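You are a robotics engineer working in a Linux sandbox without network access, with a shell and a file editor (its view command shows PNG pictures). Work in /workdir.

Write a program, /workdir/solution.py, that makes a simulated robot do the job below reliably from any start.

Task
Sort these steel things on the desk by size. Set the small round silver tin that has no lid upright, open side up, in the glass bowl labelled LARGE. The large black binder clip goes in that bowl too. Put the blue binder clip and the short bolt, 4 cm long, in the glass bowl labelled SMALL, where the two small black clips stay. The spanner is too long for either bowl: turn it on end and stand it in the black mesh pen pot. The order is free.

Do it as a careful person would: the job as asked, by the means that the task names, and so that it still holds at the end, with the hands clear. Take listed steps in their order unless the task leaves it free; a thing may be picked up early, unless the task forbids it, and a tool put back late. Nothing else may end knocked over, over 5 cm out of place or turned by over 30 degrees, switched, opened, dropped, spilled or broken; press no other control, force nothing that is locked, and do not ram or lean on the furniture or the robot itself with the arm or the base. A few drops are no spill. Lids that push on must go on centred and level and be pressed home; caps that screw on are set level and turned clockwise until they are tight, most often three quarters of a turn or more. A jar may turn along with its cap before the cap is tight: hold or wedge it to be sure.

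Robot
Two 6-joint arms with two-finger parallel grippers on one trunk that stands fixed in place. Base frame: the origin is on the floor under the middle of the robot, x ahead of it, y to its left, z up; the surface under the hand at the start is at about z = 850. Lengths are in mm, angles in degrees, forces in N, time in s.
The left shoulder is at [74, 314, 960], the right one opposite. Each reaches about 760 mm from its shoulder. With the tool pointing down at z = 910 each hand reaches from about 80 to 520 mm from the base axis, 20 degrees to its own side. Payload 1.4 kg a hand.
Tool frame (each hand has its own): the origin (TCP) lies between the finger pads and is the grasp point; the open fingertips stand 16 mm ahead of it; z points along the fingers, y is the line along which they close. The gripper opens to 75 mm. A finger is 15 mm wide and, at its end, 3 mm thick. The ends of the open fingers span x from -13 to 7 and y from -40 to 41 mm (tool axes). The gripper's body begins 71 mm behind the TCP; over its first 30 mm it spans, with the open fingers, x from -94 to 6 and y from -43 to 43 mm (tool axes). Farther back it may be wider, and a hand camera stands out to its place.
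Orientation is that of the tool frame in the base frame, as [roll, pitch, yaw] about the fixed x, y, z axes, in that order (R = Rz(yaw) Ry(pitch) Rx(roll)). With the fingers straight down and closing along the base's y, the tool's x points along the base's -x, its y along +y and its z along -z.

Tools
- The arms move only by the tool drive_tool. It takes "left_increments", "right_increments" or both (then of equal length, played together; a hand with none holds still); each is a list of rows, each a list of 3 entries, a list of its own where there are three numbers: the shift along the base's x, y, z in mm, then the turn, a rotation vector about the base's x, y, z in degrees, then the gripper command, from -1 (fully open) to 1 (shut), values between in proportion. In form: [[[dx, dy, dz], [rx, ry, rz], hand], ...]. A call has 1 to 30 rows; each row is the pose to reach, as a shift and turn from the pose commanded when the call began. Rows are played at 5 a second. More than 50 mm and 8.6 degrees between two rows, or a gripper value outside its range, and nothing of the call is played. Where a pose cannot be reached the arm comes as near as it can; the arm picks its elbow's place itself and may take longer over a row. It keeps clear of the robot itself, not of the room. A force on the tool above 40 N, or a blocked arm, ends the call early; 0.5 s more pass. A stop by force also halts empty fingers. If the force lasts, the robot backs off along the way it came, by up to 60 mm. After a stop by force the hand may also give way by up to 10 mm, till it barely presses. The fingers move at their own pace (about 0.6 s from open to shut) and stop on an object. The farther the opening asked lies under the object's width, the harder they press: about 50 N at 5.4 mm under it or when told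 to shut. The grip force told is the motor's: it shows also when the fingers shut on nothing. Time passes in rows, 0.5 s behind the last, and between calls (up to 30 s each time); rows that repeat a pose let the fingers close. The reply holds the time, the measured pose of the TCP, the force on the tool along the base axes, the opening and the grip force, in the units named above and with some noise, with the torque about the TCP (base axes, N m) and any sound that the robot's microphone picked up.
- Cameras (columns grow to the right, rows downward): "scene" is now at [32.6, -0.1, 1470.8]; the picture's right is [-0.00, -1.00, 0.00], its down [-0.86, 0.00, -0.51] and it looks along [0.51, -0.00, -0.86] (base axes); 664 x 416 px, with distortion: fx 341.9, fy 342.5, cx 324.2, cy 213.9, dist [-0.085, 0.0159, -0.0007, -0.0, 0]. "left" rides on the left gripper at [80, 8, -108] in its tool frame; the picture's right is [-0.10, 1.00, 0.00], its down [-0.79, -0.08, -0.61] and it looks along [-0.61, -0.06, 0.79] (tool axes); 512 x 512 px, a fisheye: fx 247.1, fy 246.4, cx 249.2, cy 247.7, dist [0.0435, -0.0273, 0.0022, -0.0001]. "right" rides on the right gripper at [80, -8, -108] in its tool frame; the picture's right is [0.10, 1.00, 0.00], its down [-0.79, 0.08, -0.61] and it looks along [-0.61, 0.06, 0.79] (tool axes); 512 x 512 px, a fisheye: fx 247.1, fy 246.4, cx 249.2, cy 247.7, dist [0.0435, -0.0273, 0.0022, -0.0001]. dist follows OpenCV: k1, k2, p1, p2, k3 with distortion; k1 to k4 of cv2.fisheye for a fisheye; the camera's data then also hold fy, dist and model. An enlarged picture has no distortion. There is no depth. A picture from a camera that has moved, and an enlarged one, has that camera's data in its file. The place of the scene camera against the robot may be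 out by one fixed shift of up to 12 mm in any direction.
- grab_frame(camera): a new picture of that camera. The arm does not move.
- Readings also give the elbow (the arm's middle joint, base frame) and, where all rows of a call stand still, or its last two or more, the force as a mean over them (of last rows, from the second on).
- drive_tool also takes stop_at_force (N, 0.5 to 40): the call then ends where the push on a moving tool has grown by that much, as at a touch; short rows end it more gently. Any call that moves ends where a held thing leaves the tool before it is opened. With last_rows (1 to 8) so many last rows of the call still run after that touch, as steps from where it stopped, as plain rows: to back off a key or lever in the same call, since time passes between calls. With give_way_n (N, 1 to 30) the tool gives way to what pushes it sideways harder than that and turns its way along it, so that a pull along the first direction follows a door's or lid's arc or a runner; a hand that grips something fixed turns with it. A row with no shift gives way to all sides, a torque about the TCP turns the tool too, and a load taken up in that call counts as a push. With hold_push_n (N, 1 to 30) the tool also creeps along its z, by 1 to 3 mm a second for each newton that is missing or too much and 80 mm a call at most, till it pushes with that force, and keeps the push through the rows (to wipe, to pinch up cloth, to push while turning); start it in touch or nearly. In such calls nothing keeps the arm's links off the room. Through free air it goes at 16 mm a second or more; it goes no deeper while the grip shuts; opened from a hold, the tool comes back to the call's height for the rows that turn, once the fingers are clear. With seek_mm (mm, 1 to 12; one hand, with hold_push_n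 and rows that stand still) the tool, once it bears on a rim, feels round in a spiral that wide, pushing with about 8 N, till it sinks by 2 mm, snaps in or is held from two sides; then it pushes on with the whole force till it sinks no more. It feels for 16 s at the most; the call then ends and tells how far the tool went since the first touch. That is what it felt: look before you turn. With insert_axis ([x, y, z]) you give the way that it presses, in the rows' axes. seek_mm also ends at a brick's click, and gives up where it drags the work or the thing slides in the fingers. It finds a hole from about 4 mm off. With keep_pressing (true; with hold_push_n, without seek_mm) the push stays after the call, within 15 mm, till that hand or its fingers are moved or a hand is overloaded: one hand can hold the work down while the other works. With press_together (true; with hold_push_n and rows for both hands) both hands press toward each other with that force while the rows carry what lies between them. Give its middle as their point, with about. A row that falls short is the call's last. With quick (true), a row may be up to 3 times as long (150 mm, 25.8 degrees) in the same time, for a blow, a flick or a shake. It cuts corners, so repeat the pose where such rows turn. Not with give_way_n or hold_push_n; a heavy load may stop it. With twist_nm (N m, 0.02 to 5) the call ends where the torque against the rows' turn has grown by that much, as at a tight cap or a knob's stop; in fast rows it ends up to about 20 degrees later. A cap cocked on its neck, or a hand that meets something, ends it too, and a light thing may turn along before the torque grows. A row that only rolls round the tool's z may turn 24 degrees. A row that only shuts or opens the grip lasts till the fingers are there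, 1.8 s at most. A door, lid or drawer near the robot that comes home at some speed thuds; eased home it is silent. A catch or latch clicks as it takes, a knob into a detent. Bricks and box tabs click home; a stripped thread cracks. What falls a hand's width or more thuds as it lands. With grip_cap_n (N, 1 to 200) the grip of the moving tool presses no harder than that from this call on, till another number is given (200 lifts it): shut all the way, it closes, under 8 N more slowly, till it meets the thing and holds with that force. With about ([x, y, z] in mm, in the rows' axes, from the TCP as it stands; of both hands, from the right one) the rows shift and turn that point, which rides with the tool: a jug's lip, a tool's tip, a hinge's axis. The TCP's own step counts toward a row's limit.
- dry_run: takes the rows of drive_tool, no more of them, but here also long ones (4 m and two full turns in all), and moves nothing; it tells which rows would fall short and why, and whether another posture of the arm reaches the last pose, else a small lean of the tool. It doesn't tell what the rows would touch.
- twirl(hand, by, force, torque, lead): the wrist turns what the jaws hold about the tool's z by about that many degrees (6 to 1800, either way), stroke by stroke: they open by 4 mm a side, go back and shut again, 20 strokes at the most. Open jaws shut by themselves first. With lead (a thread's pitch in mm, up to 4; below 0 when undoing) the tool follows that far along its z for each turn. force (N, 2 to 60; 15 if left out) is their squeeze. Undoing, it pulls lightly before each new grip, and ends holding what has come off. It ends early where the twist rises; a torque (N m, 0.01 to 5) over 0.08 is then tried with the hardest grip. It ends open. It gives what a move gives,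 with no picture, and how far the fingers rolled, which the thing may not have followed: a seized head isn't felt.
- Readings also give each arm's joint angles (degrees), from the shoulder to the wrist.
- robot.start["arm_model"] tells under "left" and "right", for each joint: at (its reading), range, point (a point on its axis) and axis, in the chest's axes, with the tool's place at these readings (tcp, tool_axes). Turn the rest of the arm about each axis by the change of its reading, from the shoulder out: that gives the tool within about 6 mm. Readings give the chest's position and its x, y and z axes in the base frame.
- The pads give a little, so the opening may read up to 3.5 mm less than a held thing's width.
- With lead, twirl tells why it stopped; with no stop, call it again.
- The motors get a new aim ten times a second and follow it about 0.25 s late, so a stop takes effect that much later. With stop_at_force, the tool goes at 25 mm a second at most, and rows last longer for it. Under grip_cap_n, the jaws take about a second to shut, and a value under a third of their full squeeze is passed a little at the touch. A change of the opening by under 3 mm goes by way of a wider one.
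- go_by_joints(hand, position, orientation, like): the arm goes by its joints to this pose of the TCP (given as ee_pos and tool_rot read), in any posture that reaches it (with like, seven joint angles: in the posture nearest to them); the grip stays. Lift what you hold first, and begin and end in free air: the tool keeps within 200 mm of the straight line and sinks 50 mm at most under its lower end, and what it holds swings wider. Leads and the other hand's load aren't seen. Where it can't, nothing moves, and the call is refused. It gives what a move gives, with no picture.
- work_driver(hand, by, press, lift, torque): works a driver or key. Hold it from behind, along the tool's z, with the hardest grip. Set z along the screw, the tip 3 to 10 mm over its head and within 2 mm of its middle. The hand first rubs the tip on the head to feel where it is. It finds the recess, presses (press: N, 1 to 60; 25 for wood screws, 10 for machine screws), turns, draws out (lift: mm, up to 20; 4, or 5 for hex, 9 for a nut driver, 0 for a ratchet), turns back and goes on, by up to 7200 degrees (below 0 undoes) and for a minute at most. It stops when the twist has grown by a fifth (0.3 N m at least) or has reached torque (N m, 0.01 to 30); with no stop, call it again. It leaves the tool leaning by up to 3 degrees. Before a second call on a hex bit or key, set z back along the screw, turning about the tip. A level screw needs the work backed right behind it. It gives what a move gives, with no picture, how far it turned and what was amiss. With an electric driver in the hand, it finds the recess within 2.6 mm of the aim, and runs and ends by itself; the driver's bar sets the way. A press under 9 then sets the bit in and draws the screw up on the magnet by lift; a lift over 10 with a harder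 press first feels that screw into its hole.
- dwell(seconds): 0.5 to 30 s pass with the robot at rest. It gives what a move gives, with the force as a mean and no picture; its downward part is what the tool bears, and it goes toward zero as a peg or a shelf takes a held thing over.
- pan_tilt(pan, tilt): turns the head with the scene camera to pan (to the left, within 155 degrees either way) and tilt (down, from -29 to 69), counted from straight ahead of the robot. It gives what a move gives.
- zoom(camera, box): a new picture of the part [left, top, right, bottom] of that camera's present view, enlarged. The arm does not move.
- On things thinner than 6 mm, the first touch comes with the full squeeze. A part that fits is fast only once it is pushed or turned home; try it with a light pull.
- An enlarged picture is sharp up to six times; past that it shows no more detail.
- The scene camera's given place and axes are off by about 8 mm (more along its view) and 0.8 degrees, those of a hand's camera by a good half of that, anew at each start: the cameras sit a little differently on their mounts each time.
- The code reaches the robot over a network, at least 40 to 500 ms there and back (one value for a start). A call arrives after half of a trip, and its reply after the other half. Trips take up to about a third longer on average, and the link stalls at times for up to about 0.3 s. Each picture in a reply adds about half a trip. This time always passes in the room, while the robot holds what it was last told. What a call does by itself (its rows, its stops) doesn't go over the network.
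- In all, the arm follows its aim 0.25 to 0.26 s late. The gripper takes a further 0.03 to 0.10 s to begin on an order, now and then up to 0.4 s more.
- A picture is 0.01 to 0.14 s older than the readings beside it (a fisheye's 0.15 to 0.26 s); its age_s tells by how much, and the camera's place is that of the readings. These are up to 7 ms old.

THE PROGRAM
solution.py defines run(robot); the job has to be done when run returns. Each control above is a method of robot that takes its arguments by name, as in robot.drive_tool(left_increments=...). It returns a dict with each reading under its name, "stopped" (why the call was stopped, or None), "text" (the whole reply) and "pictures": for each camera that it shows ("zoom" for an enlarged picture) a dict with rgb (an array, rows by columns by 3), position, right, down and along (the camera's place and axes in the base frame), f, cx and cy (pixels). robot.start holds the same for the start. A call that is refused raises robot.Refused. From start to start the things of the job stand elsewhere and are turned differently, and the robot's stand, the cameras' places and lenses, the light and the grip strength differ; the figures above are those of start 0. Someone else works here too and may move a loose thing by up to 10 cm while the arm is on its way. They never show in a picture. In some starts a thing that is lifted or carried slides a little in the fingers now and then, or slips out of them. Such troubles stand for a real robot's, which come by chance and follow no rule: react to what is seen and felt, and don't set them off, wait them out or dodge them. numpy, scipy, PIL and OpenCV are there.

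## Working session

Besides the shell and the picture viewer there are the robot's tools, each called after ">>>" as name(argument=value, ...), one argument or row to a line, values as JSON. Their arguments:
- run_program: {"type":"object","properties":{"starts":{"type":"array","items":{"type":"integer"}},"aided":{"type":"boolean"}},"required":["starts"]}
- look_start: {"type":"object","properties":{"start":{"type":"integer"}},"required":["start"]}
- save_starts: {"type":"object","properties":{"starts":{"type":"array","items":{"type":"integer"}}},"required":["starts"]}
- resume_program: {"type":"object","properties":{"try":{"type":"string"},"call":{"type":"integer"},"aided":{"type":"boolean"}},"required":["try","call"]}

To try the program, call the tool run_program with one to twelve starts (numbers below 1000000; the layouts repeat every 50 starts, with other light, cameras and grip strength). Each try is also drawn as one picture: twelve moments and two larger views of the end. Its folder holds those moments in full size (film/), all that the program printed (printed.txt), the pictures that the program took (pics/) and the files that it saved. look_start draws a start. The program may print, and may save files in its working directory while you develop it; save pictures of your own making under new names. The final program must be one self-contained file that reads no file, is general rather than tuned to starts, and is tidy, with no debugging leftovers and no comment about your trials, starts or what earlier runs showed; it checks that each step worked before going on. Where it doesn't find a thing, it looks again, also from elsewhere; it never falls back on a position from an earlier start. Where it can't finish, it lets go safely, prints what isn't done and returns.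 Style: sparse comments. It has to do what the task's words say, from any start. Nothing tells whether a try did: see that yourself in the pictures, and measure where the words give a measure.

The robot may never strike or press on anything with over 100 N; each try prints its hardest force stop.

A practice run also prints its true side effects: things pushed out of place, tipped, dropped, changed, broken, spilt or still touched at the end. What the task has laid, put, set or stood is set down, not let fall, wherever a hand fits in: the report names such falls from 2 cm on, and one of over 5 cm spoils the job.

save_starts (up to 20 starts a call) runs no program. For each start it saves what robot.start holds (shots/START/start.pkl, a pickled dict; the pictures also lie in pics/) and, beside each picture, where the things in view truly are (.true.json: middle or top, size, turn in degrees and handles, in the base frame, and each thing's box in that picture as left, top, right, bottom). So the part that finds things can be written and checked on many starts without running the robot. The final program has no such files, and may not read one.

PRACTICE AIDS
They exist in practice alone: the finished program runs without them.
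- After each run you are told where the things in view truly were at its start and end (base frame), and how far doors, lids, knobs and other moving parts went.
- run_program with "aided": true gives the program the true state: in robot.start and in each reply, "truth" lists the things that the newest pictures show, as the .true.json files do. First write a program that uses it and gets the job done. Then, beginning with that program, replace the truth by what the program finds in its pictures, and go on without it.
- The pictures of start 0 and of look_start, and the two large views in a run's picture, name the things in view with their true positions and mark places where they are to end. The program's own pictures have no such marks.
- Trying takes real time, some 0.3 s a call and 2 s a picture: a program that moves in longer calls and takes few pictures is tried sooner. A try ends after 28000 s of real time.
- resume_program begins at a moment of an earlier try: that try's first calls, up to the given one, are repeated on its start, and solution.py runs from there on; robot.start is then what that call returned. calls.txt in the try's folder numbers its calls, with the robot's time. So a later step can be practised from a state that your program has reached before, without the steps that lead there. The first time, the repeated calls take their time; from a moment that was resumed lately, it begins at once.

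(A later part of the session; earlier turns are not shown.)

```bash
cd /workdir; cat src/p1_geom.py src/p3_desk.py
```

```text
"""Sorts the steel things on the desk into the two glass bowls and the pen pot.

The scene camera maps the desk. Each arm is calibrated against that map with its hand camera,
grasps and set-downs are planned over a height map, and every step is checked by sight or touch.
Lengths are in mm and angles in degrees.
"""
import copy
import functools
import itertools

import cv2
import numpy as np
from scipy.ndimage import distance_transform_edt, gaussian_filter1d, map_coordinates
from scipy.optimize import least_squares
from scipy.spatial.transform import Rotation

DESK = 850.0
UP = np.array([0.0, 0.0, 1.0])
DOWNWARD = np.diag([-1.0, 1.0, -1.0])
JOINTS = [0, 1, 3, 4, 5, 6]
STROKE = 75.0
FAR = 25.0


class Setback(Exception):
    """A step did not work out; the job goes on from a new look at the desk."""


# ---------------------------------------------------------------- geometry

def unit(v):
    v = np.asarray(v, float)
    return v / (np.linalg.norm(v, axis=-1, keepdims=True) + 1e-12)


def turn(vector):
    return Rotation.from_rotvec(np.asarray(vector, float), degrees=True).as_matrix()


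def turn_between(to, start):
    return Rotation.from_matrix(to @ np.swapaxes(start, -1, -2)).as_rotvec(degrees=True)


def attitude(yaw, pitch=0.0, roll=0.0):
    """Tool axes with the fingers leaning by pitch toward the heading yaw and by roll to its left."""
    angles = np.stack(np.broadcast_arrays(yaw, roll, -np.asarray(pitch, float)), -1)
    return Rotation.from_euler("ZXY", angles, degrees=True).as_matrix() @ DOWNWARD


def carried(points, p, R):
    """Points of the tool frame in the base frame, for one pose or many."""
    return np.float32(points) @ np.float32(np.swapaxes(R, -1, -2)) + np.float32(p)[..., None, :]


def combinations(*values):
    return np.array(list(itertools.product(*values)), float).T


def circle(centre, radius, count=24):
    angle = np.arange(count) * 2 * np.pi / count
    return np.asarray(centre, float) + radius * np.stack([np.cos(angle), np.sin(angle), 0 * angle], 1)


def drum(x, y, radius, bottom, top):
    return np.vstack([circle([x, y, bottom], radius), circle([x, y, top], radius)])


def block(xs, ys, zs):
    return combinations(xs, ys, zs).T


def along(start, end, spacing):
    count = int(np.linalg.norm(np.subtract(end, start)) / spacing) + 2
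    return np.linspace(start, end, count)


def blur(image, sigma):
    return cv2.GaussianBlur(image, (0, 0), sigma)


def grow(mask, radius):
    size = 2 * int(round(radius)) + 1
    return cv2.dilate(mask.astype(np.uint8), cv2.getStructuringElement(cv2.MORPH_ELLIPSE, (size, size))) > 0


def opened(mask, size):
    return cv2.morphologyEx(mask.astype(np.uint8), cv2.MORPH_OPEN, np.ones((size, size))) > 0


def fill_hull(image, pixels, value):
    hull = cv2.convexHull(np.round(np.clip(pixels, -3000, 5000) * 16).astype(np.int32))
    cv2.fillConvexPoly(image, hull, value, shift=4)


def cast(points, eye, height=DESK):
    """Where the rays from eye through the points meet a level plane."""
    drop = np.maximum(eye[2] - points[..., 2:], 0.08 * (eye[2] - height))
    return eye + (points - eye) * (eye[2] - height) / drop


class Grid:
    """A level raster whose columns run along x and rows along y."""

    def __init__(self, low, high, step):
        self.low, self.step = np.array(low[:2], float), step
        self.shape = tuple(np.round((np.array(high[:2]) - self.low)[::-1] / step).astype(int) + 1)

    @classmethod
    def around(cls, centre, reach, step):
        reach = np.ceil(reach / step) * step
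        return cls(np.subtract(centre[:2], reach), np.add(centre[:2], reach), step)

    def points(self, height=DESK):
        rows, columns = np.indices(self.shape, np.float32)
        return np.dstack([self.low[0] + columns * self.step, self.low[1] + rows * self.step, 0 * rows + height])

    def cells(self, points):
        return (points[..., :2] - self.low) / self.step

    def place(self, cell):
        return np.append(self.low + np.asarray(cell) * self.step, DESK)

    def cover(self, hulls):
        mask = np.zeros(self.shape, np.uint8)
        for points in hulls:
            fill_hull(mask, self.cells(points), 1)
        return mask > 0

    def read(self, image, points):
        cells = np.rint(self.cells(points)).astype(np.int32)
        return image[np.clip(cells[..., 1], 0, self.shape[0] - 1), np.clip(cells[..., 0], 0, self.shape[1] - 1)]


class Chain:
    """The nominal kinematics of one arm, for many postures at once."""

    def __init__(self, model, chest):
        self.start = np.array(model["at"])[JOINTS]
        self.limits = np.array(model["range"])[JOINTS]
        self.pivots = np.array(model["point"])[JOINTS] + chest
        self.axes = unit(np.array(model["axis"])[JOINTS])
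        self.tcp = np.array(model["tcp"]) + chest
        self.tool = Rotation.from_matrix(np.array(model["tool_axes"]).T).as_matrix()

    def forward(self, q):
        q = np.atleast_2d(q)
        rotation, shift = np.tile(np.eye(3), (len(q), 1, 1)), np.zeros((len(q), 3))
        pivots, axes = [], []
        for joint in range(6):
            pivots.append(rotation @ self.pivots[joint] + shift)
            axes.append(rotation @ self.axes[joint])
            rotation = rotation @ turn((q[:, joint] - self.start[joint])[:, None] * self.axes[joint])
            shift = pivots[-1] - rotation @ self.pivots[joint]
        return rotation @ self.tcp + shift, rotation @ self.tool, np.stack(pivots, 1), np.stack(axes, 1)

    def seed(self, p, R):
        radial = unit((p + R @ WRIST - self.pivots[0]) * [1, 1, 0])
        lean = np.degrees(np.arctan2((R[:, :, 2] * radial).sum(1), -R[:, 2, 2]))
        q = np.tile([0.0, 30.0, 75.0, 75.0, 90.0, 0.0], (len(p), 1))
        q[:, 0] = np.degrees(np.arctan2(radial[:, 1], radial[:, 0])) * self.axes[0, 2]
        q[:, 3] -= lean
        for joint, axis in ((4, 2), (5, 0)):
            _, now, _, axes = self.forward(q)
            have, want = now[:, :, axis], R[:, :, axis]
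            q[:, joint] += np.degrees(np.arctan2((np.cross(have, want) * axes[:, joint]).sum(1), (have * want).sum(1)))
        return q

    def inverse(self, p, R, seed=None, limits=None, weight=4.0):
        """Joint angles for the poses, and how far each falls short, with a degree counted as weight mm."""
        p, R = np.reshape(p, (-1, 3)), np.reshape(R, (-1, 3, 3))
        count = max(len(p), len(R))
        p, R = np.broadcast_to(p, (count, 3)), np.broadcast_to(R, (count, 3, 3))
        low, high = (self.limits if limits is None else limits).T
        q = np.clip(self.seed(p, R) if seed is None else np.broadcast_to(seed, (count, 6)), low, high)
        for _ in range(14):
            at, tool, pivots, axes = self.forward(q)
            error = np.hstack([p - at, weight * turn_between(R, tool)])
            if np.abs(error).max() < 0.01:
                break
            slope = np.concatenate([np.radians(np.cross(axes, at[:, None] - pivots)), weight * axes], 2)
            for _ in range(2):
                step = np.linalg.solve(slope @ slope.transpose(0, 2, 1) + 0.02 * np.eye(6), slope @ error[..., None])[..., 0]
                slope[((q <= low) & (step < 0)) | ((q >= high) & (step > 0))] = 0
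            q = np.clip(q + step * np.minimum(1, 25 / (np.abs(step).max(1, keepdims=True) + 1e-9)), low, high)
        return q, np.linalg.norm(error, axis=1)


# ---------------------------------------------------------------- shapes

WRIST = np.array([-44.0, 0.0, -166.5])
FINGERTIP = np.array([6.7, 0.0, 15.0])


def finger_section(depth, opening, side):
    """The corners of one finger's cross section, at a depth behind its tip."""
    back = np.interp(depth, [0, 53, 76], [-4, -58, -94])
    thick = np.interp(depth, [0, 25, 70], [3, 7, 27])
    rib = max(back, -18)
    outline = [(7, 0), (7, thick), (rib, thick if rib > back else 3 + 0.12 * depth), (back, 3 + 0.12 * depth), (back, 0)]
    return np.array([(x, side * (opening / 2 + y), 16 - depth) for x, y in outline])


def hand_hulls(opening):
    fingers = [np.vstack([finger_section(depth, opening, side) for depth in span])
               for side in (-1, 1) for span in ((0, 25), (25, 53), (53, 80))]
    return fingers + [block((-94, 7), (-opening / 2 - 28, opening / 2 + 28), (-62, -76)),
                      block((-94, 7), (-44, 44), (-66, -92)), drum(-44, 0, 30, -90, -140)]


@functools.lru_cache(maxsize=64)
def hand_points(opening):
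    """Points on the outside of the gripper, its camera and the wrist, in the tool frame."""
    points = []
    for side, depth in itertools.product((-1, 1), (0, 4, 9, 15, 21, 27, 33, 39, 45, 51, 58, 66, 76)):
        corners = finger_section(depth, opening, side)
        points += [along(a, b, 9)[:-1] for a, b in zip(corners[:-1], corners[1:])] + [corners[-1:]]
    points.append(block(np.linspace(-94, 7, 7), np.linspace(-44, 44, 6), (-66, -92)))
    points += [circle([-44, 0, z], 34, 10) for z in (-110, -135, -160, -185)]
    points.append(block(np.linspace(-5, 70, 8), (-9, 9), (-109, -121)))
    points.append(block((69, 85, 101), (-20, 0, 20), (-97, -113, -129)))
    return np.unique(np.vstack(points).round(1), axis=0).astype(np.float32)


class Shape:
    """A thing as convex parts, in a frame on the desk whose y is the line it is gripped along."""

    def __init__(self, colour, parts, width, flank, grips, wires=(), faces=(), holes=()):
        self.colour, self.parts, self.width, self.flank, self.grips = colour, parts, width, flank, grips
        self.wires, self.faces, self.holes = wires, faces, holes
        self.height = max(part[:, 2].max() for part in parts)
        corners = [along(a, b, 5) for part in parts if len(part) == 8 for a, b in itertools.combinations(part, 2)]
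        body = np.vstack(corners + parts)
        points = np.vstack([body] + [along(a, b, 4) for wire in wires for a, b in zip(wire[:-1], wire[1:])])
        kept = np.unique(np.round(points / 4), axis=0, return_index=True)[1]
        self.points, self.solid = points[kept], kept < len(body)
        self.reach = np.linalg.norm(points[:, :2], axis=1).max()


def binder_clip(colour, scale):
    body = np.vstack([block([-10.5], (-16, 16), (0, 14)), block([11.5], (-16, 16), (3.5, 9))])
    half = np.array([(11, 5.5), (28, 2.6), (38, 6.8), (43, 4.8), (45, 0)])
    loop = np.vstack([half, half[-2::-1] * [1, -1]])
    wires = [np.column_stack([loop, np.interp(loop[:, 0], (11, 45), heights)]) for heights in ((8, 7), (4, 1))]
    return Shape(colour, [body * scale], 32 * scale, 13 * scale, [-3 * scale, 3.5 * scale], [wire * scale for wire in wires])


def rod(start, end, radius, height):
    return drum(0, 0, radius, start, end)[:, [2, 0, 1]] + [0, 0, height]


SHAPES = {
    "tin": Shape("steel", [drum(0, 0, 20, 0, 19)], 40, 19, [0], faces=[circle([0, 0, 19], 19.3)]),
    "large clip": binder_clip("dark", 1.0),
    "blue clip": binder_clip("blue", 0.6),
    "bolt": Shape("steel", [rod(-21, -15.5, 6.4, 6)] + [rod(x, x + 12, 3.6, 5) for x in (-15.5, -3.5, 8.5)], 7.2, 8, [0, 5]),
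    "spanner": Shape("steel", [drum(-76.5, 0, 10.3, 0, 9), block((-68, 36), (-6.3, 6.3), (2, 6.5)),
                               np.vstack([block([36], (-6.4, 6.4), (2, 6.5)), block([61], (-8.6, 8.6), (2, 6.5))]),
                               drum(73, 0, 14.3, 1, 7)], 12.6, 7, [-48, -40, 36, 44],
                     holes=[drum(-76.5, 0, 6, 5, 9), block((67, 90), (-6, 6), (1, 7))]),
}

# rim: radius, height above the desk, and the width of the dark line it draws
RIMS = {"bowl": (51.05, 54.5, 3.0), "pot": (38.5, 94.5, 4.5)}
# radius against height of the surface that is met from above
PROFILES = {"bowl": ([0, 22, 30, 37, 43, 47, 49, 49.5, 53], [6, 6, 7.5, 12, 20, 31, 43, 56, 56]),
            "wall": ([0, 40, 43, 47, 49, 49.5, 53], [-1, -1, 20, 31, 43, 56, 56]),
            "pot": ([0, 35, 35.5, 41], [3, 3, 98, 98]),
            "tin": ([0, 20], [19, 19]),
            "filled pot": ([0, 58], [172, 172])}


def gap_table(radii, heights):
    """Signed distance to a round thing over height and radius, in steps of half a millimetre."""
    solid = np.arange(0, 200, 0.5)[:, None] < np.interp(np.arange(0, 85, 0.5), radii, heights, right=-1)
    return np.float32(distance_transform_edt(~solid) - distance_transform_edt(solid)) / 2


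GAPS = {kind: gap_table(*profile) for kind, profile in PROFILES.items()}


class Thing:
    def __init__(self, kind, at, yaw=0.0, score=0.0):
        self.kind, self.at, self.yaw, self.score, self.seen = kind, np.array(at, float), yaw, score, 0.0
        if kind in PROFILES:
            self.reach, self.height = (values[-1] for values in PROFILES[kind])
        else:
            self.reach, self.height = SHAPES[kind].reach, SHAPES[kind].height

    def placed(self, points):
        return points @ turn(self.yaw * UP).T + self.at

    def hulls(self):
        if self.kind not in SHAPES:
            return [np.vstack([circle(self.at, min(self.reach, 45)), circle(self.at + self.height * UP, self.reach)])]
        shape = SHAPES[self.kind]
        return [self.placed(part) for part in (*shape.parts, *shape.wires)]

    def gap(self, points):
        """How far the points are from the thing and from the space under it."""
        local = (points - self.at) @ turn(self.yaw * UP)
        if self.kind in GAPS:
            table = GAPS[self.kind]
            row, column = 2 * local[:, 2] + 0.5, 2 * np.hypot(local[:, 0], local[:, 1]) + 0.5
            return table[np.clip(row, 0, len(table) - 1).astype(int), np.minimum(column, table.shape[1] - 1).astype(int)]
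        shape, gap = SHAPES[self.kind], np.inf
        for part in (*shape.parts, *shape.wires):
            outside = np.maximum(part.min(0) - 50 * UP - local, local - part.max(0))
            gap = np.minimum(gap, np.linalg.norm(np.maximum(outside, 0), axis=1) + np.minimum(outside.max(1), 0))
        return gap


class Heap:
    """Things of unknown shape: the cells that they cover, and a height that they stay under."""

    def __init__(self, grid, mask, height):
        self.grid, self.height = grid, height
        self.reach = max(grid.shape) * grid.step / 2
        self.at = grid.place(np.array(grid.shape[::-1]) / 2)
        outside, inside = (cv2.distanceTransform(np.uint8(m), cv2.DIST_L2, 5) for m in (~mask, mask))
        self.distance = (np.minimum(outside, 1e3) - inside) * grid.step

    def gap(self, points):
        beside, above = self.grid.read(self.distance, points), points[:, 2] - DESK - self.height
        return np.hypot(np.maximum(beside, 0), np.maximum(above, 0)) + np.minimum(np.maximum(beside, above), 0)


def clearance(points, obstacles):
    """The least gap between each set of points and the obstacles, up to FAR."""
    flat = points.reshape(-1, 3)
    gaps = np.full(len(flat), FAR, np.float32)
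    for obstacle in obstacles:
        near = np.flatnonzero(flat[:, 2] < obstacle.at[2] + obstacle.height + FAR)
        for axis in (0, 1):
            near = near[np.abs(flat[near, axis] - obstacle.at[axis]) < obstacle.reach + FAR]
        gaps[near] = np.minimum(gaps[near], obstacle.gap(flat[near]))
    return gaps.reshape(points.shape[:-1]).min(-1)


# ---------------------------------------------------------------- the desk

LEAST_FIT = {"tin": 0.42, "large clip": 0.42, "blue clip": 0.35, "spanner": 0.3, "bolt": 0.22}
# what shows that a thing is in its vessel: the fit of the tin, and the area that each other thing adds
SIGNS = {"tin": 0.45, "large clip": 120, "blue clip": 50, "bolt": 70, "spanner": 150}


class Desk:
    """What is known of the desk: its map, the vessels, the loose things and the clutter."""

    def __init__(self, robot):
        self.robot, self.error = robot, None
        self.grid = Grid((260, -620), (820, 620), 1.0)
        self.vessels, self.things, self.clutter, self.decoys = {}, {}, [], {}
        self.edge = self.whole = self.view = self.atlas = None
        self.filled = False

    def standing(self):
        """The vessels, and the room that the spanner takes once it is in the pot."""
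        return [*self.vessels.values(), *([Thing("filled pot", self.vessels["pot"].at)] if self.filled else [])]

    def obstacles(self):
        return [*self.standing(), *self.things.values(), *self.clutter]

    def depth(self, points):
        return points[..., 0] - self.edge[0] - self.edge[1] * points[..., 1]

    def enlarge(self, point, half_angle):
        """An enlarged picture of the scene camera around a point."""
        half = half_angle * self.whole.focal[0] * np.array([1, 0.625])
        middle = np.clip(self.whole.project(np.array(point, float)), half, np.array(self.whole.blind.shape[::-1]) - half)
        box = [int(value) for value in (*(middle - half), *(middle + half))]
        return View(self.robot.zoom(camera="scene", box=box)["pictures"]["zoom"])

    def plan(self, view, grid, hidden=()):
        """A top view of the desk alone, without what the given things cover."""
        rgb, valid = view.flatten(grid)
        covered = grid.cover(cast(hull, view.eye) for thing in hidden for hull in thing.hulls())
        return Plan(grid, rgb, valid & (self.depth(grid.points()) > 1.5) & ~grow(covered, 1.5 / grid.step), view.eye)

    def measure(self, view, guess, shift, span):
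        """A thing's place and heading, within shift and span of a guess."""
        hidden = [thing for thing in (*self.standing(), *self.things.values()) if thing.kind != guess.kind]
        reach = guess.reach + shift + 2 * guess.height + 25
        for step, fineness in ((1.0, 1.0), (0.5, 0.25)):
            plan = self.plan(view, Grid.around(guess.at, reach, step), hidden)
            guess = match(plan, guess.kind, guess.at, shift, headings(guess.kind, guess.yaw, span, fineness))
            shift, span = 2.5, 200 / guess.reach
        return guess

    def find_vessels(self, view):
        plan, found = Plan(self.grid, *view.flatten(self.grid), view.eye), []
        for kind, count, least in (("bowl", 2, 0.55), ("pot", 1, 0.4)):
            fits = sorted((fit_rim(view, rim) for rim in find_rims(plan, kind, count + 2)), key=lambda v: -v.score)
            fits = [v for k, v in enumerate(fits) if v.score > least and v.seen > 0.5
                    and all(np.linalg.norm(v.at - other.at) > 60 for other in fits[:k])]
            if len(fits) < count:
                return None
            found += fits[:count]
        return found

    def contents(self, view, bowl):
        """What lies in a bowl as obstacles, how well a tin fits there, and the areas of black, blue and shiny."""
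        grid = Grid.around(bowl.at, 80, 0.5)
        plan = Plan(grid, *view.flatten(grid, DESK + 11), view.eye)
        rim = np.zeros(grid.shape, np.uint8)
        line = cast(circle(bowl.at + RIMS["bowl"][1] * UP, RIMS["bowl"][0], 90), view.eye, DESK + 11)
        width = 6 * (view.eye[2] - DESK - 11) / (view.eye[2] - DESK - RIMS["bowl"][1])
        cv2.polylines(rim, [np.rint(grid.cells(line)).astype(np.int32)], True, 1, int(width / grid.step))
        label = cv2.morphologyEx(np.uint8(plan.layers["pink"] > 0.5), cv2.MORPH_CLOSE, np.ones((13, 13)))
        inside = plan.valid & (rim == 0) & ~grow(label, 4) & grid.cover([circle(bowl.at, 42)])
        black, blue = (opened((plan.layers[colour] > 0.5) & inside, 7) for colour in ("dark", "blue"))
        contrast = cv2.morphologyEx(plan.bright, cv2.MORPH_GRADIENT, np.ones((5, 5)))
        shiny = opened((contrast > 0.45) & inside & ~grow(black | blue, 3), 4)
        _, parts, stats, _ = cv2.connectedComponentsWithStats(np.uint8(grow(black | blue | shiny, 2)))
        heap = (stats[parts, cv2.CC_STAT_AREA] * grid.step ** 2 > 150) & (black | blue | shiny)
        raised = view.moved(np.pad(-6.5 * UP, (0, 3)))
        tin = match(Plan(grid, *raised.flatten(grid), raised.eye), "tin", bowl.at, 28, [0.0])
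        tin.at = tin.at + 6.5 * UP
        signs = {"tin": tin.score, "large clip": black.sum() * grid.step ** 2, "blue clip": blue.sum() * grid.step ** 2,
                 "bolt": (shiny & heap).sum() * grid.step ** 2}
        keep("inspect", view, bowl, tin)  #D
        if tin.score > SIGNS["tin"]:
            return [tin, Heap(grid, heap & ~grow(grid.cover(cast(h, view.eye, DESK + 11) for h in tin.hulls()), 6), 18)], signs
        return [Heap(grid, heap, 18)], signs

    def pot_change(self):
        """The area in and over the pot that looks different from the map."""
        room = Thing("filled pot", self.vessels["pot"].at)
        view = self.enlarge(room.at + 110 * UP, 0.2).moved(self.error)
        grid = Grid.around(cast(room.at + 110 * UP, view.eye), 170, 1.0)
        (now, seen), (before, known) = view.flatten(grid), self.view.flatten(grid)
        change = blur(np.log((now + 20) / (before + 20)), 1.0)
        change = np.abs(change - np.median(change[seen & known], 0)).max(2)
        keep("pot", view, room)  #D
        return opened((change > 0.3) & seen & known & grid.cover(cast(hull, view.eye) for hull in room.hulls()), 4).sum()

    def find_things(self, view, kinds):
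        """Searches a view for the given kinds. What else looked like a thing when it was first found is not it."""
        plan = self.plan(view, self.grid, [*self.standing(), *self.things.values()])
        back = max(vessel.at[0] for vessel in self.vessels.values()) + 90
        for kind in sorted(kinds, key=list(LEAST_FIT).index):
            fits = sorted(search(plan, kind, back), key=lambda fit: np.linalg.norm(fit.at - self.vessels["pot"].at) / 3000 - fit.score)
            note("search", kind, [(f.at[:2].round().tolist(), round(f.score, 2), round(f.stray, 2)) for f in fits if f.score > 0.7 * LEAST_FIT[kind]], level=2)  #D
            for fit in fits:
                decoys = [other.score + 0.12 for other in self.decoys.get(kind, ()) if np.linalg.norm(other.at - fit.at) < 15]
                if fit.score > max([LEAST_FIT[kind], *decoys]):
                    self.decoys.setdefault(kind, [other for other in fits if np.linalg.norm(other.at - fit.at) > 30])
                    self.things[kind] = self.measure(view, fit, 4, 10)
                    plan.exclude(self.things[kind].hulls(), 3)
                    break
        return plan

    def scan(self):
        return stitch([self.enlarge((x, y, DESK), 0.27) for x in (400, 600) for y in (-330, 0, 330)])

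    def aim_camera(self):
        """Finds a place for the head from which it sees the three vessels, and levels its camera on them."""
        for pan, tilt in ((0, 53), (0, 46), (12, 57), (-12, 57)):
            self.robot.pan_tilt(pan=pan, tilt=tilt)
            self.robot.dwell(seconds=0.5)
            self.whole = View(self.robot.grab_frame(camera="scene")["pictures"]["scene"])
            view = self.scan()
            vessels = self.find_vessels(view)
            if vessels:
                self.error = level(view, vessels)
                return view
        raise Setback("the bowls and the pot were not found")

    def survey(self, kinds):
        """Maps the desk anew; the arms have to be out of the way."""
        view = (self.aim_camera() if self.error is None else self.scan()).moved(self.error)
        vessels = self.find_vessels(view)
        if not vessels:
            raise Setback("a bowl or the pot was not found")
        right, left = sorted(vessels[:2], key=lambda bowl: bowl.at[1])
        self.view, self.vessels, self.things = view, {"left": left, "right": right, "pot": vessels[2]}, {}
        plan = Plan(self.grid, *view.flatten(self.grid), view.eye)
        self.edge = self.edge or front_edge(plan, vessels)
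        self.atlas = Atlas(plan, self.depth(self.grid.points()), vessels)
        plan = self.find_things(view, kinds)
        plan.exclude([hull for thing in (*vessels, *self.things.values()) for hull in thing.hulls()], 8)
        odd = (plan.layers["any"] > 0.5) & plan.valid & (self.depth(self.grid.points()) > 6)
        self.clutter = [Heap(self.grid, opened(odd, 4), 45)]
        keep("survey", view, *vessels, *self.things.values())  #D
```

```bash
cd /workdir; cat src/p2_vision.py; cat build.py; ls dev src runs
```

```text
# ---------------------------------------------------------------- vision

class View:
    """A picture with its camera; blind marks the pixels that do not show the room."""

    def __init__(self, picture):
        self.rgb = picture["rgb"]
        self.eye = np.array(picture["position"], float)
        axes = np.column_stack([picture["right"], picture["down"], picture["along"]])
        self.axes = Rotation.from_matrix(axes).as_matrix()
        self.focal = np.array([picture["f"], picture.get("fy", picture["f"])], float)
        self.middle = np.array([picture["cx"], picture["cy"]], float)
        self.lens = np.array(picture.get("dist", np.zeros(5)), float)
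        self.fisheye = picture.get("model") == "fisheye"
        self.bright = np.log(self.rgb.mean(2, dtype=np.float32) + 8)
        self.blind = np.zeros(self.bright.shape, np.uint8)
        if self.fisheye:
            inside = np.zeros_like(self.blind)
            fill_hull(inside, np.argwhere(blur(self.bright, 2) > np.log(40))[:, ::-1], 1)
            self.blind[grow(inside == 0, 6)] = 1

    def moved(self, error, pivot=None):
        """The same picture with its camera shifted by error[:3] and turned by error[3:]."""
        pivot = self.eye if pivot is None else pivot
        other, rotation = copy.copy(self), turn(error[3:])
        other.eye, other.axes = pivot + error[:3] + rotation @ (self.eye - pivot), rotation @ self.axes
        return other

    def project(self, points):
        local, k = (points - self.eye) @ self.axes, self.lens
        if self.fisheye:
            radius = np.hypot(local[..., 0], local[..., 1]) + 1e-9
            angle = np.arctan2(radius, local[..., 2])
            a2 = np.minimum(angle, 1.25) ** 2
            flat = local[..., :2] * (angle * (1 + a2 * (k[0] + a2 * (k[1] + a2 * (k[2] + a2 * k[3])))) / radius)[..., None]
        else:
            flat = local[..., :2] / np.maximum(local[..., 2:], 1e-3)
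            if k.any():
                r2 = np.minimum((flat ** 2).sum(-1, keepdims=True), 2.5)
                flat = flat * (1 + r2 * (k[0] + r2 * k[1]) + 2 * (flat @ k[3:1:-1])[..., None]) + r2 * k[3:1:-1]
        return flat * self.focal + self.middle

    def hide(self, hulls, margin):
        mask = np.zeros_like(self.blind)
        for points in hulls:
            dense = np.vstack([points, (points[:, None] + points[None]).reshape(-1, 3) / 2])
            dense = dense[unit(dense - self.eye) @ self.axes[:, 2] > 0.2]
            if len(dense):
                fill_hull(mask, self.project(dense), 1)
        self.blind = self.blind | grow(mask, margin)

    def shows(self, pixels):
        return map_coordinates(self.blind, [pixels[..., 1], pixels[..., 0]], order=0, cval=1) == 0

    def flatten(self, grid, height=DESK):
        """The picture laid onto a level plane, and where that is valid."""
        points = grid.points(height)
        pixels = self.project(points).astype(np.float32)
        shrink = grid.step * self.focal[0] / np.linalg.norm(points.mean((0, 1)) - self.eye)
        source = self.rgb.astype(np.float32)
        rgb = cv2.remap(blur(source, 0.35 * shrink) if shrink > 1.3 else source, pixels, None, cv2.INTER_LINEAR)
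        valid = cv2.remap(self.blind, pixels, None, cv2.INTER_NEAREST, borderValue=1) == 0
        return rgb, ~grow(~valid, 1) & (unit(points - self.eye)[..., 2] < -0.2)


def smooth_over(image, weight, sigma):
    """A wide blur that leaves out the pixels without weight."""
    size, shrink = weight.shape[::-1], max(1.0, sigma / 3)
    small = tuple(max(2, int(n / shrink)) for n in size)
    stack = np.dstack([image * (weight[..., None] if image.ndim == 3 else weight), weight]).astype(np.float32)
    stack = blur(cv2.resize(stack, small, interpolation=cv2.INTER_AREA), sigma / shrink)
    mean = image[weight > 0].mean(0) if weight.any() else 0
    result = cv2.resize((stack[..., :-1] + 1e-3 * mean) / (stack[..., -1:] + 1e-3), size, interpolation=cv2.INTER_LINEAR)
    return result.astype(np.float32)


def edge_field(image, floor):
    """Edge strength and direction, the same for light on dark as for dark on light."""
    gx, gy = (cv2.Sobel(image, cv2.CV_32F, *order, scale=0.125) for order in ((1, 0), (0, 1)))
    return np.dstack([gx * gx - gy * gy, 2 * gx * gy]) / (gx * gx + gy * gy + floor ** 2)[..., None]


class Plan:
    """A top view that tells how each pixel stands out from the wood around it."""

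    def __init__(self, grid, rgb, valid, eye):
        self.grid, self.rgb, self.valid, self.eye = grid, rgb, valid, eye
        log = np.log(rgb + 6)
        self.bright = log.mean(2)
        tone = np.dstack([self.bright, blur(log[..., 2] - log[..., 0], 0.6 / grid.step),
                          blur(log[..., 0] - log[..., 1], 0.6 / grid.step)])
        warm = valid & (tone[..., 1] <= np.percentile(tone[valid][:, 1], 60)) if valid.any() else ~valid
        wood = np.median(tone[warm], 0)
        for limit in (0.13, 0.08, 0.07):
            off = np.abs(tone - wood)
            wood = smooth_over(tone, valid & (off[..., 0] < 0.45) & (off[..., 1:].max(2) < limit), 14 / grid.step)
        light, cool, red = np.moveaxis(tone - wood, 2, 0)
        dark = np.clip((-light - 0.4) / 0.35, 0, 1)
        grey = np.maximum(np.clip((cool - 0.05) / 0.1, 0, 1), np.clip((light - 0.15) / 0.15, 0, 1))
        blue = np.clip((tone[..., 1] - 0.2) / 0.3, 0, 1) * np.clip((cool - 0.5) / 0.2, 0, 1)
        self.layers = {"dark": dark * (1 - blue), "blue": blue, "pink": np.clip((red - 0.2) / 0.1, 0, 1),
                       "steel": grey * (1 - blue) * np.clip((light + 1.2) / 0.3, 0, 1)}
        self.layers["any"] = np.maximum.reduce([dark, grey, self.layers["pink"]])

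    def exclude(self, hulls, margin):
        self.valid = self.valid & ~grow(self.grid.cover(cast(h, self.eye) for h in hulls), margin / self.grid.step)


def stencil(thing, eye, step):
    """Masks of how the thing looks from eye on a raster centred on it."""
    shape = SHAPES[thing.kind]
    flat = [[cast(thing.placed(points), eye) for points in group]
            for group in (shape.parts, shape.wires, shape.faces, shape.holes)]
    reach = np.abs(np.vstack(sum(flat, []))[:, :2] - thing.at[:2]).max(0) + 9
    grid = Grid.around(thing.at, reach, step)
    body, face, hole = (grid.cover(flat[k]) for k in (0, 2, 3))
    wire = np.zeros(grid.shape, np.uint8)
    cv2.polylines(wire, [np.round(grid.cells(w) * 16).astype(np.int32) for w in flat[1]], False, 1,
                  max(1, round(1.2 / step)), shift=4)
    wire = (wire > 0) & ~body
    beside = cv2.distanceTransform(np.uint8(~body), cv2.DIST_L2, 3) * step * ~(grow(wire, 2 / step) | hole)
    border, margin = (beside > 1.2) & (beside < 3.6), (beside >= 3.6) & (beside < 8)
    edges = edge_field(blur((body * 1.0 + face).astype(np.float32), max(0.7, 0.6 / step)), 0.15 * step) * ~hole[..., None]
    return body & ~hole, border, margin, wire, edges.astype(np.float32)


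def match(plan, kind, centre, shift, yaws):
    """The best fit of a thing's outline within shift of centre, over the given headings."""
    grid, shape = plan.grid, SHAPES[kind]
    slant = np.linalg.norm((centre - plan.eye)[:2]) / (plan.eye[2] - DESK - shape.height)
    reach = int((1.15 * shape.reach + (slant + 0.6) * shape.height + shift + 12) / grid.step)
    middle = np.rint(grid.cells(centre)).astype(int)
    window = np.float32([[1, 0, reach - middle[0]], [0, 1, reach - middle[1]]])

    def crop(image):
        return cv2.warpAffine(np.float32(image), window, (2 * reach + 1,) * 2, flags=cv2.INTER_NEAREST)

    valid = crop(plan.valid)
    colour, anything = crop(plan.layers[shape.colour]) * valid, crop(plan.layers["any"]) * valid
    edges = edge_field(blur(crop(plan.bright), max(0.7, 0.5 / grid.step)), 0.04 * grid.step)
    edges = np.float32(edges * ~grow(valid == 0, 2)[..., None])
    span, best = int(np.ceil(shift / grid.step)), Thing(kind, centre, 0.0, -1.0)

    def total(image, mask):
        rows, columns = mask.shape[0] // 2 + span, mask.shape[1] // 2 + span
        part = image[reach - rows:reach + rows + 1, reach - columns:reach + columns + 1]
        return cv2.matchTemplate(part, np.float32(mask), cv2.TM_CCORR)

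    for yaw in yaws:
        body, border, margin, wire, outline = stencil(Thing(kind, grid.place(middle), yaw), plan.eye, grid.step)
        if max(body.shape) // 2 + span > reach:
            continue
        seen = total(valid, body) / body.sum()
        score = total(colour, body) / body.sum() + total(edges, outline) / np.linalg.norm(outline, axis=2).sum()
        score /= np.maximum(seen, 0.7)
        for layer, ring in ((colour, border), (anything, margin)):
            score -= total(layer, ring) / np.maximum(total(valid, ring), 0.3 * ring.sum())
        if wire.any():
            score += 0.4 * total(anything + 0.3 * (1 - valid), wire) / wire.sum() - 0.25
        _, top, _, cell = cv2.minMaxLoc(score / 2)
        if top > best.score:
            best = Thing(kind, grid.place(middle + np.array(cell) - span), yaw, top)
            best.seen = seen[cell[1], cell[0]]
    return best


def headings(kind, around=0.0, span=180.0, fineness=1.0):
    if kind == "tin":
        return [0.0]
    step = fineness * 150 / SHAPES[kind].reach
    count = int(np.ceil(span / step))
    return around + np.arange(-count, count + (span < 180)) * span / count


def search(plan, kind, back):
    """Likely places of a thing in a plan, up to x = back."""
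    shape, step = SHAPES[kind], plan.grid.step
    area = stencil(Thing(kind, DESK * UP), 1e4 * UP, 1.0)[0].sum()
    mask = ((plan.layers[shape.colour] > 0.5) & plan.valid).astype(np.uint8)
    _, labels, stats, _ = cv2.connectedComponentsWithStats(cv2.morphologyEx(mask, cv2.MORPH_CLOSE, np.ones((5, 5))))
    found = []
    for label, (left, top, width, height, size) in enumerate(stats[1:], 1):
        centre = plan.grid.place([left + width / 2, top + height / 2])
        if 0.2 * area < size * step ** 2 < area + 4500 and max(width, height) * step < 300 and centre[0] < back:
            spare = max(width, height) * step / 2 - (shape.reach if kind == "spanner" else 0)
            thing = match(plan, kind, centre, abs(spare) + 12, headings(kind, fineness=2))
            covered = grow(plan.grid.cover(cast(hull, plan.eye) for hull in thing.hulls()), 3 / step)
            thing.stray = ((labels == label) & ~covered).sum() * step ** 2 / area  #D
            if shape.colour != "steel":
                thing.score -= 0.5 * min(((labels == label) & ~covered).sum() * step ** 2 / area, 1)
            found.append(thing)
    return found


def rim_points(view, vessel, reach, count=90):
    """Where the dark line of a rim lies: model points, pixels, normals, and the share in view."""
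    radius, height, width = RIMS[vessel.kind]
    points = circle(vessel.at + height * UP, radius, count)
    pixels = view.project(points)
    tangent = unit(np.roll(pixels, -1, 0) - np.roll(pixels, 1, 0))
    normal = tangent[:, ::-1] * [1, -1]
    scale = view.focal[0] / np.linalg.norm(points.mean(0) - view.eye)
    line, reach = max(width * scale, 1.6), max(reach * scale, 1.5)
    flank = int(round(2 * line))
    offsets = np.arange(-int(2 * reach) - flank - 1, int(2 * reach) + flank + 2) / 2
    probes = pixels[:, None] + offsets[:, None] * normal[:, None]
    profile = np.mean([map_coordinates(view.bright, np.moveaxis(probes + k * tangent[:, None], 2, 0)[::-1],
                                       order=1, mode="nearest") for k in (-1, 0, 1)], 0)
    profile = gaussian_filter1d(profile, line / 2, axis=1)
    before, after = profile[:, :-2 * flank], profile[:, 2 * flank:]
    depth = 0.6 * np.minimum(before, after) + 0.2 * (before + after) - profile[:, flank:-flank]
    peak = depth[:, 1:-1].argmax(1) + 1
    a, b, c = (depth[np.arange(count), peak + k] for k in (-1, 0, 1))
    offset = offsets[flank + peak] + 0.25 * np.clip((a - c) / (a - 2 * b + c - 1e-9), -1, 1)
    visible = view.shows(probes[:, [0, len(offsets) // 2, -1]]).all(1) & (view.eye[2] > points[0, 2] + 10)
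    good = visible & (b > 0.12) & (b >= np.maximum(a, c))
    return points[good], (pixels + offset[:, None] * normal)[good], normal[good] / scale, visible.mean()


def fit_rim(view, vessel, reaches=(8, 4, 2, 2)):
    """The vessel moved onto its rim in the picture; its score is the share of the visible rim found."""
    vessel = Thing(vessel.kind, vessel.at)
    for reach in reaches:
        points, pixels, normals, vessel.seen = rim_points(view, vessel, reach)
        if len(points) < 10:
            vessel.score = 0.0
            return vessel
        centre = vessel.at + RIMS[vessel.kind][1] * UP

        def misfit(x):
            moved = points + [x[0], x[1], 0] + (points - centre) * x[2] / 50
            return np.append(((view.project(moved) - pixels) * normals).sum(1), x * [0.02, 0.02, 0.5])

        fit = least_squares(misfit, np.zeros(3), loss="cauchy", f_scale=reach / 4)
        vessel.at = vessel.at + [*fit.x[:2], 0]
        vessel.score = (np.abs(fit.fun[:-3]) < 1.2).sum() / (90 * vessel.seen)
    return vessel


def find_rims(plan, kind, count):
    """Candidate places of a kind of vessel, from the round dark lines in a plan."""
    radius, height, width = RIMS[kind]
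    step, zoom = plan.grid.step, (plan.eye[2] - DESK) / (plan.eye[2] - DESK - height)
    size = 2 * int(width * zoom / step) + 3
    lines = np.minimum(cv2.morphologyEx(plan.bright, cv2.MORPH_BLACKHAT, np.ones((size, size))), 0.5) * plan.valid
    rows, columns = np.indices((2 * int((radius * zoom + 14) / step) + 1,) * 2)
    distance = np.hypot(rows - rows.mean(), columns - columns.mean()) * step
    votes = np.full(lines.shape, -1, np.float32)
    for stretch in (0.955, 0.97, 0.985, 1.0, 1.015, 1.03, 1.045):
        off = distance - radius * zoom * stretch
        ring, outside = np.abs(off) < 1.2, np.abs(off - 6) < 1.5
        votes = np.maximum(votes, cv2.filter2D(lines, -1, (ring / ring.sum() - outside / outside.sum()).astype(np.float32)))
    found = []
    for _ in range(count):
        cell = cv2.minMaxLoc(votes)[3]
        cv2.circle(votes, cell, int(25 / step), -1, -1)
        found.append(Thing(kind, cast(plan.grid.place(cell), plan.eye, DESK + height) - height * UP))
    return found


def grain(bright, mask, scale):
    """Band-passed brightness with its contrast evened out."""
    mask = mask.astype(np.float32)
    near, far = (blur(bright * mask, s) / (blur(mask, s) + 1e-4) for s in (scale, 3.5 * scale))
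    detail = (near - far) * mask
    return detail / np.sqrt(blur(detail * detail, 4 * scale) + 0.006 ** 2)


def stitch(tiles):
    """Joins enlarged pictures of one camera into a single view that looks straight down."""
    grid, total, weight = Grid((240, -640), (840, 640), 0.7), 0, 0
    for tile in tiles:
        rgb, valid = tile.flatten(grid)
        share = np.minimum(cv2.distanceTransform(valid.astype(np.uint8), cv2.DIST_L2, 3), 40) ** 2
        total, weight = total + rgb * share[..., None], weight + share
    eye = tiles[0].eye
    focal, (column, row) = (eye[2] - DESK) / grid.step, grid.cells(eye)
    view = View({"rgb": total / (weight[..., None] + 1e-6), "position": eye, "right": (1, 0, 0), "down": (0, -1, 0),
                 "along": (0, 0, -1), "f": focal, "fy": -focal, "cx": column, "cy": row})
    view.blind[weight == 0] = 1
    return view


def level(view, vessels):
    """The error in the camera's height and tilt, from the known sizes of the rims."""
    x = np.zeros(3 + 2 * len(vessels))

    def unpack(x):
        return np.array([0, 0, x[0], x[1], x[2], 0]), np.pad(x[3:].reshape(-1, 2), ((0, 0), (0, 1)))

    for reach in (5, 3, 2, 1.5):
        error, shifts = unpack(x)
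        rims = [rim_points(view.moved(error), Thing(v.kind, v.at + shift), reach, 180) for v, shift in zip(vessels, shifts)]

        def misfit(trial):
            error, moved = unpack(trial)
            camera = view.moved(error)
            parts = [((camera.project(points + shift) - pixels) * normals).sum(1)
                     for (points, pixels, normals, _), shift in zip(rims, moved - shifts)]
            return np.concatenate(parts + [trial[:3] * [0.01, 0.15, 0.15]])

        x = least_squares(misfit, x, loss="cauchy", f_scale=reach / 5).x
    return unpack(x)[0]


def front_edge(plan, vessels):
    """The line x = offset + slope * y of the desk's front edge."""
    points = plan.grid.points()
    x, y = points[0, :, 0], points[:, 0, 1]
    step = gaussian_filter1d(plan.bright, 1.5 / plan.grid.step, axis=1, order=1)
    step *= ~grow(~plan.valid, 8) & (x < min(v.at[0] for v in vessels) - 50)
    rows, best = np.flatnonzero(np.abs(y) < 400)[::4], (-1.0, 0.0, 0.0)
    for slope in np.linspace(-0.06, 0.06, 41):
        columns = np.rint(np.arange(len(x)) + slope * y[rows, None] / plan.grid.step).astype(int)
        profile = np.median(step[rows[:, None], np.clip(columns, 0, len(x) - 1)], 0)
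        best = max(best, (profile.max(), x[profile.argmax()], slope))
    return best[1:]


class Atlas:
    """The desk as the scene camera sees it, against which the hand cameras are placed."""

    def __init__(self, plan, depth, vessels):
        self.plan, self.vessels, self.bright = plan, vessels, blur(plan.bright, 0.8)
        self.usable = plan.valid & (depth > -8) & (plan.grid.points()[..., 0] < max(v.at[0] for v in vessels) + 50)
        self.bare = self.usable & ~grow((blur(plan.layers["any"], 1.0) > 0.4) & (depth > 8), 5)

    def overlay(self, view, step, known):
        """The map and the picture on one raster, and where each is fit for comparing."""
        centre = view.eye + view.axes[:, 2] * [80, 80, 0]
        grid = Grid.around(centre, min(300, 2 * (view.eye[2] - DESK)), step)
        points = grid.points()
        rgb, seen = view.flatten(grid)
        seen &= (unit(points - view.eye)[..., 2] < -0.42) & (rgb.min(2) < 250)
        cells = self.plan.grid.cells(points).astype(np.float32)
        for mask, eye in ((seen, view.eye), (known := cv2.remap(known * np.uint8(1), cells, None, 0) > 0, self.plan.eye)):
            mask &= ~grow(grid.cover(cast(hull, eye) for v in self.vessels for hull in v.hulls()), 6 / step)
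        return points, cv2.remap(self.bright, cells, None, cv2.INTER_LINEAR), known, np.log(rgb + 6).mean(2), seen

    def locate(self, views, shift=60, step=4):
        """The views, each shifted to where it fits the map best, the best first."""
        fits, span = [], int(shift / step)
        for view in views:
            _, mapped, known, pictured, seen = self.overlay(view, step, self.usable)
            a, b = np.pad(grain(mapped, known, 1.2), span), grain(pictured, seen, 1.2)
            overlap = cv2.matchTemplate(np.pad(known, span).astype(np.float32), seen.astype(np.float32), cv2.TM_CCORR)
            _, top, _, cell = cv2.minMaxLoc(cv2.matchTemplate(a, b, cv2.TM_CCORR) / np.sqrt(overlap + 500))
            fits.append((top, view.moved(np.pad((np.array(cell) - span) * float(step), (0, 4)))))
        return [view for _, view in sorted(fits, key=lambda fit: -fit[0])]

    def register(self, view, step=2):
        """The view moved onto the map by wood grain and rims, the information on its pose, and the fit."""
        for scale, reach in ((4, 6), (3, 5), (2, 4), (1.4, 3), (1, 2), (1, 1.5), (1, 1.5)):
            points, mapped, known, pictured, seen = self.overlay(view, step, self.usable if scale > 1.5 else self.bare)
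            both = known & seen
            a, b = grain(mapped, both, scale), grain(pictured, both, scale)
            inner = ~grow(~both, 1)
            if inner.sum() < 800:
                return view, None, 0.0
            rays = points[inner] - view.eye
            motion = np.concatenate([np.broadcast_to(np.eye(3), (len(rays), 3, 3)),
                                     np.radians(np.cross(np.eye(3), rays[:, None]))], 1)
            motion = motion[..., :2] - motion[..., 2:] * (rays[:, :2] / rays[:, 2:])[:, None]
            slope = (motion @ np.dstack(np.gradient((a + b) / (2 * step))[::-1])[inner][..., None])[..., 0]
            weight = 1 / (1 + 4 * blur((b - a) ** 2, 3 * scale)[inner]) ** 2 / (1.8 * scale ** 2)
            rims = [rim_points(view, vessel, reach, 60)[:3] for vessel in self.vessels]
            rim, pixels, normals = (np.vstack(part) for part in zip(*rims))
            off = [((view.moved(e).project(rim) - pixels) * normals).sum(1) for e in np.eye(7, 6, -1) * 0.01]
            slope = np.vstack([slope, (np.column_stack(off[1:]) - off[0][:, None]) / 0.01])
            weight = np.append(weight, 1.5 / (1 + (3 * off[0] / reach) ** 2))
            information = slope.T @ (slope * weight[:, None]) + 0.01 * np.eye(6)
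            view = view.moved(np.linalg.solve(information, slope.T @ (weight * np.append((b - a)[inner], -off[0]))))
        return view, information, np.corrcoef(a[inner], b[inner])[0, 1]
import glob,sys,re
s=''.join(open(f).read() for f in sorted(glob.glob('/workdir/src/p*.py')))
if 'final' in sys.argv: s=''.join(l for l in s.splitlines(True) if not l.rstrip().endswith('#D'))
else: s+=open('/workdir/dev/devhead.py').read()
compile(s,'solution.py','exec'); open('/workdir/solution.py','w').write(s); print(len(s.splitlines()),'lines')
dev:
a1.py
a10.py
a2.py
a3.py
a4.py
a5.py
a6.py
a7.py
a8.py
a9.py
base0.py
devhead.py
ed.py
exp1.py
exp2.py
kv.py
lib.py
moves.py
poses.pkl
poses2.pkl
rec.py
runs
t1.py
t2.py
t3.py
t5.py
t6.py
t7.py
t8.py

runs:
002_start1
003_start0
004_start0
004_start1
004_start3
005_start0
006_start0
007_start1
008_start1
008_start2
008_start3
008_start4
008_start5
008_start6

src:
p1_geom.py
p2_vision.py
p3_desk.py
p4_arm.py
p5_plan.py
p6_job.py
```

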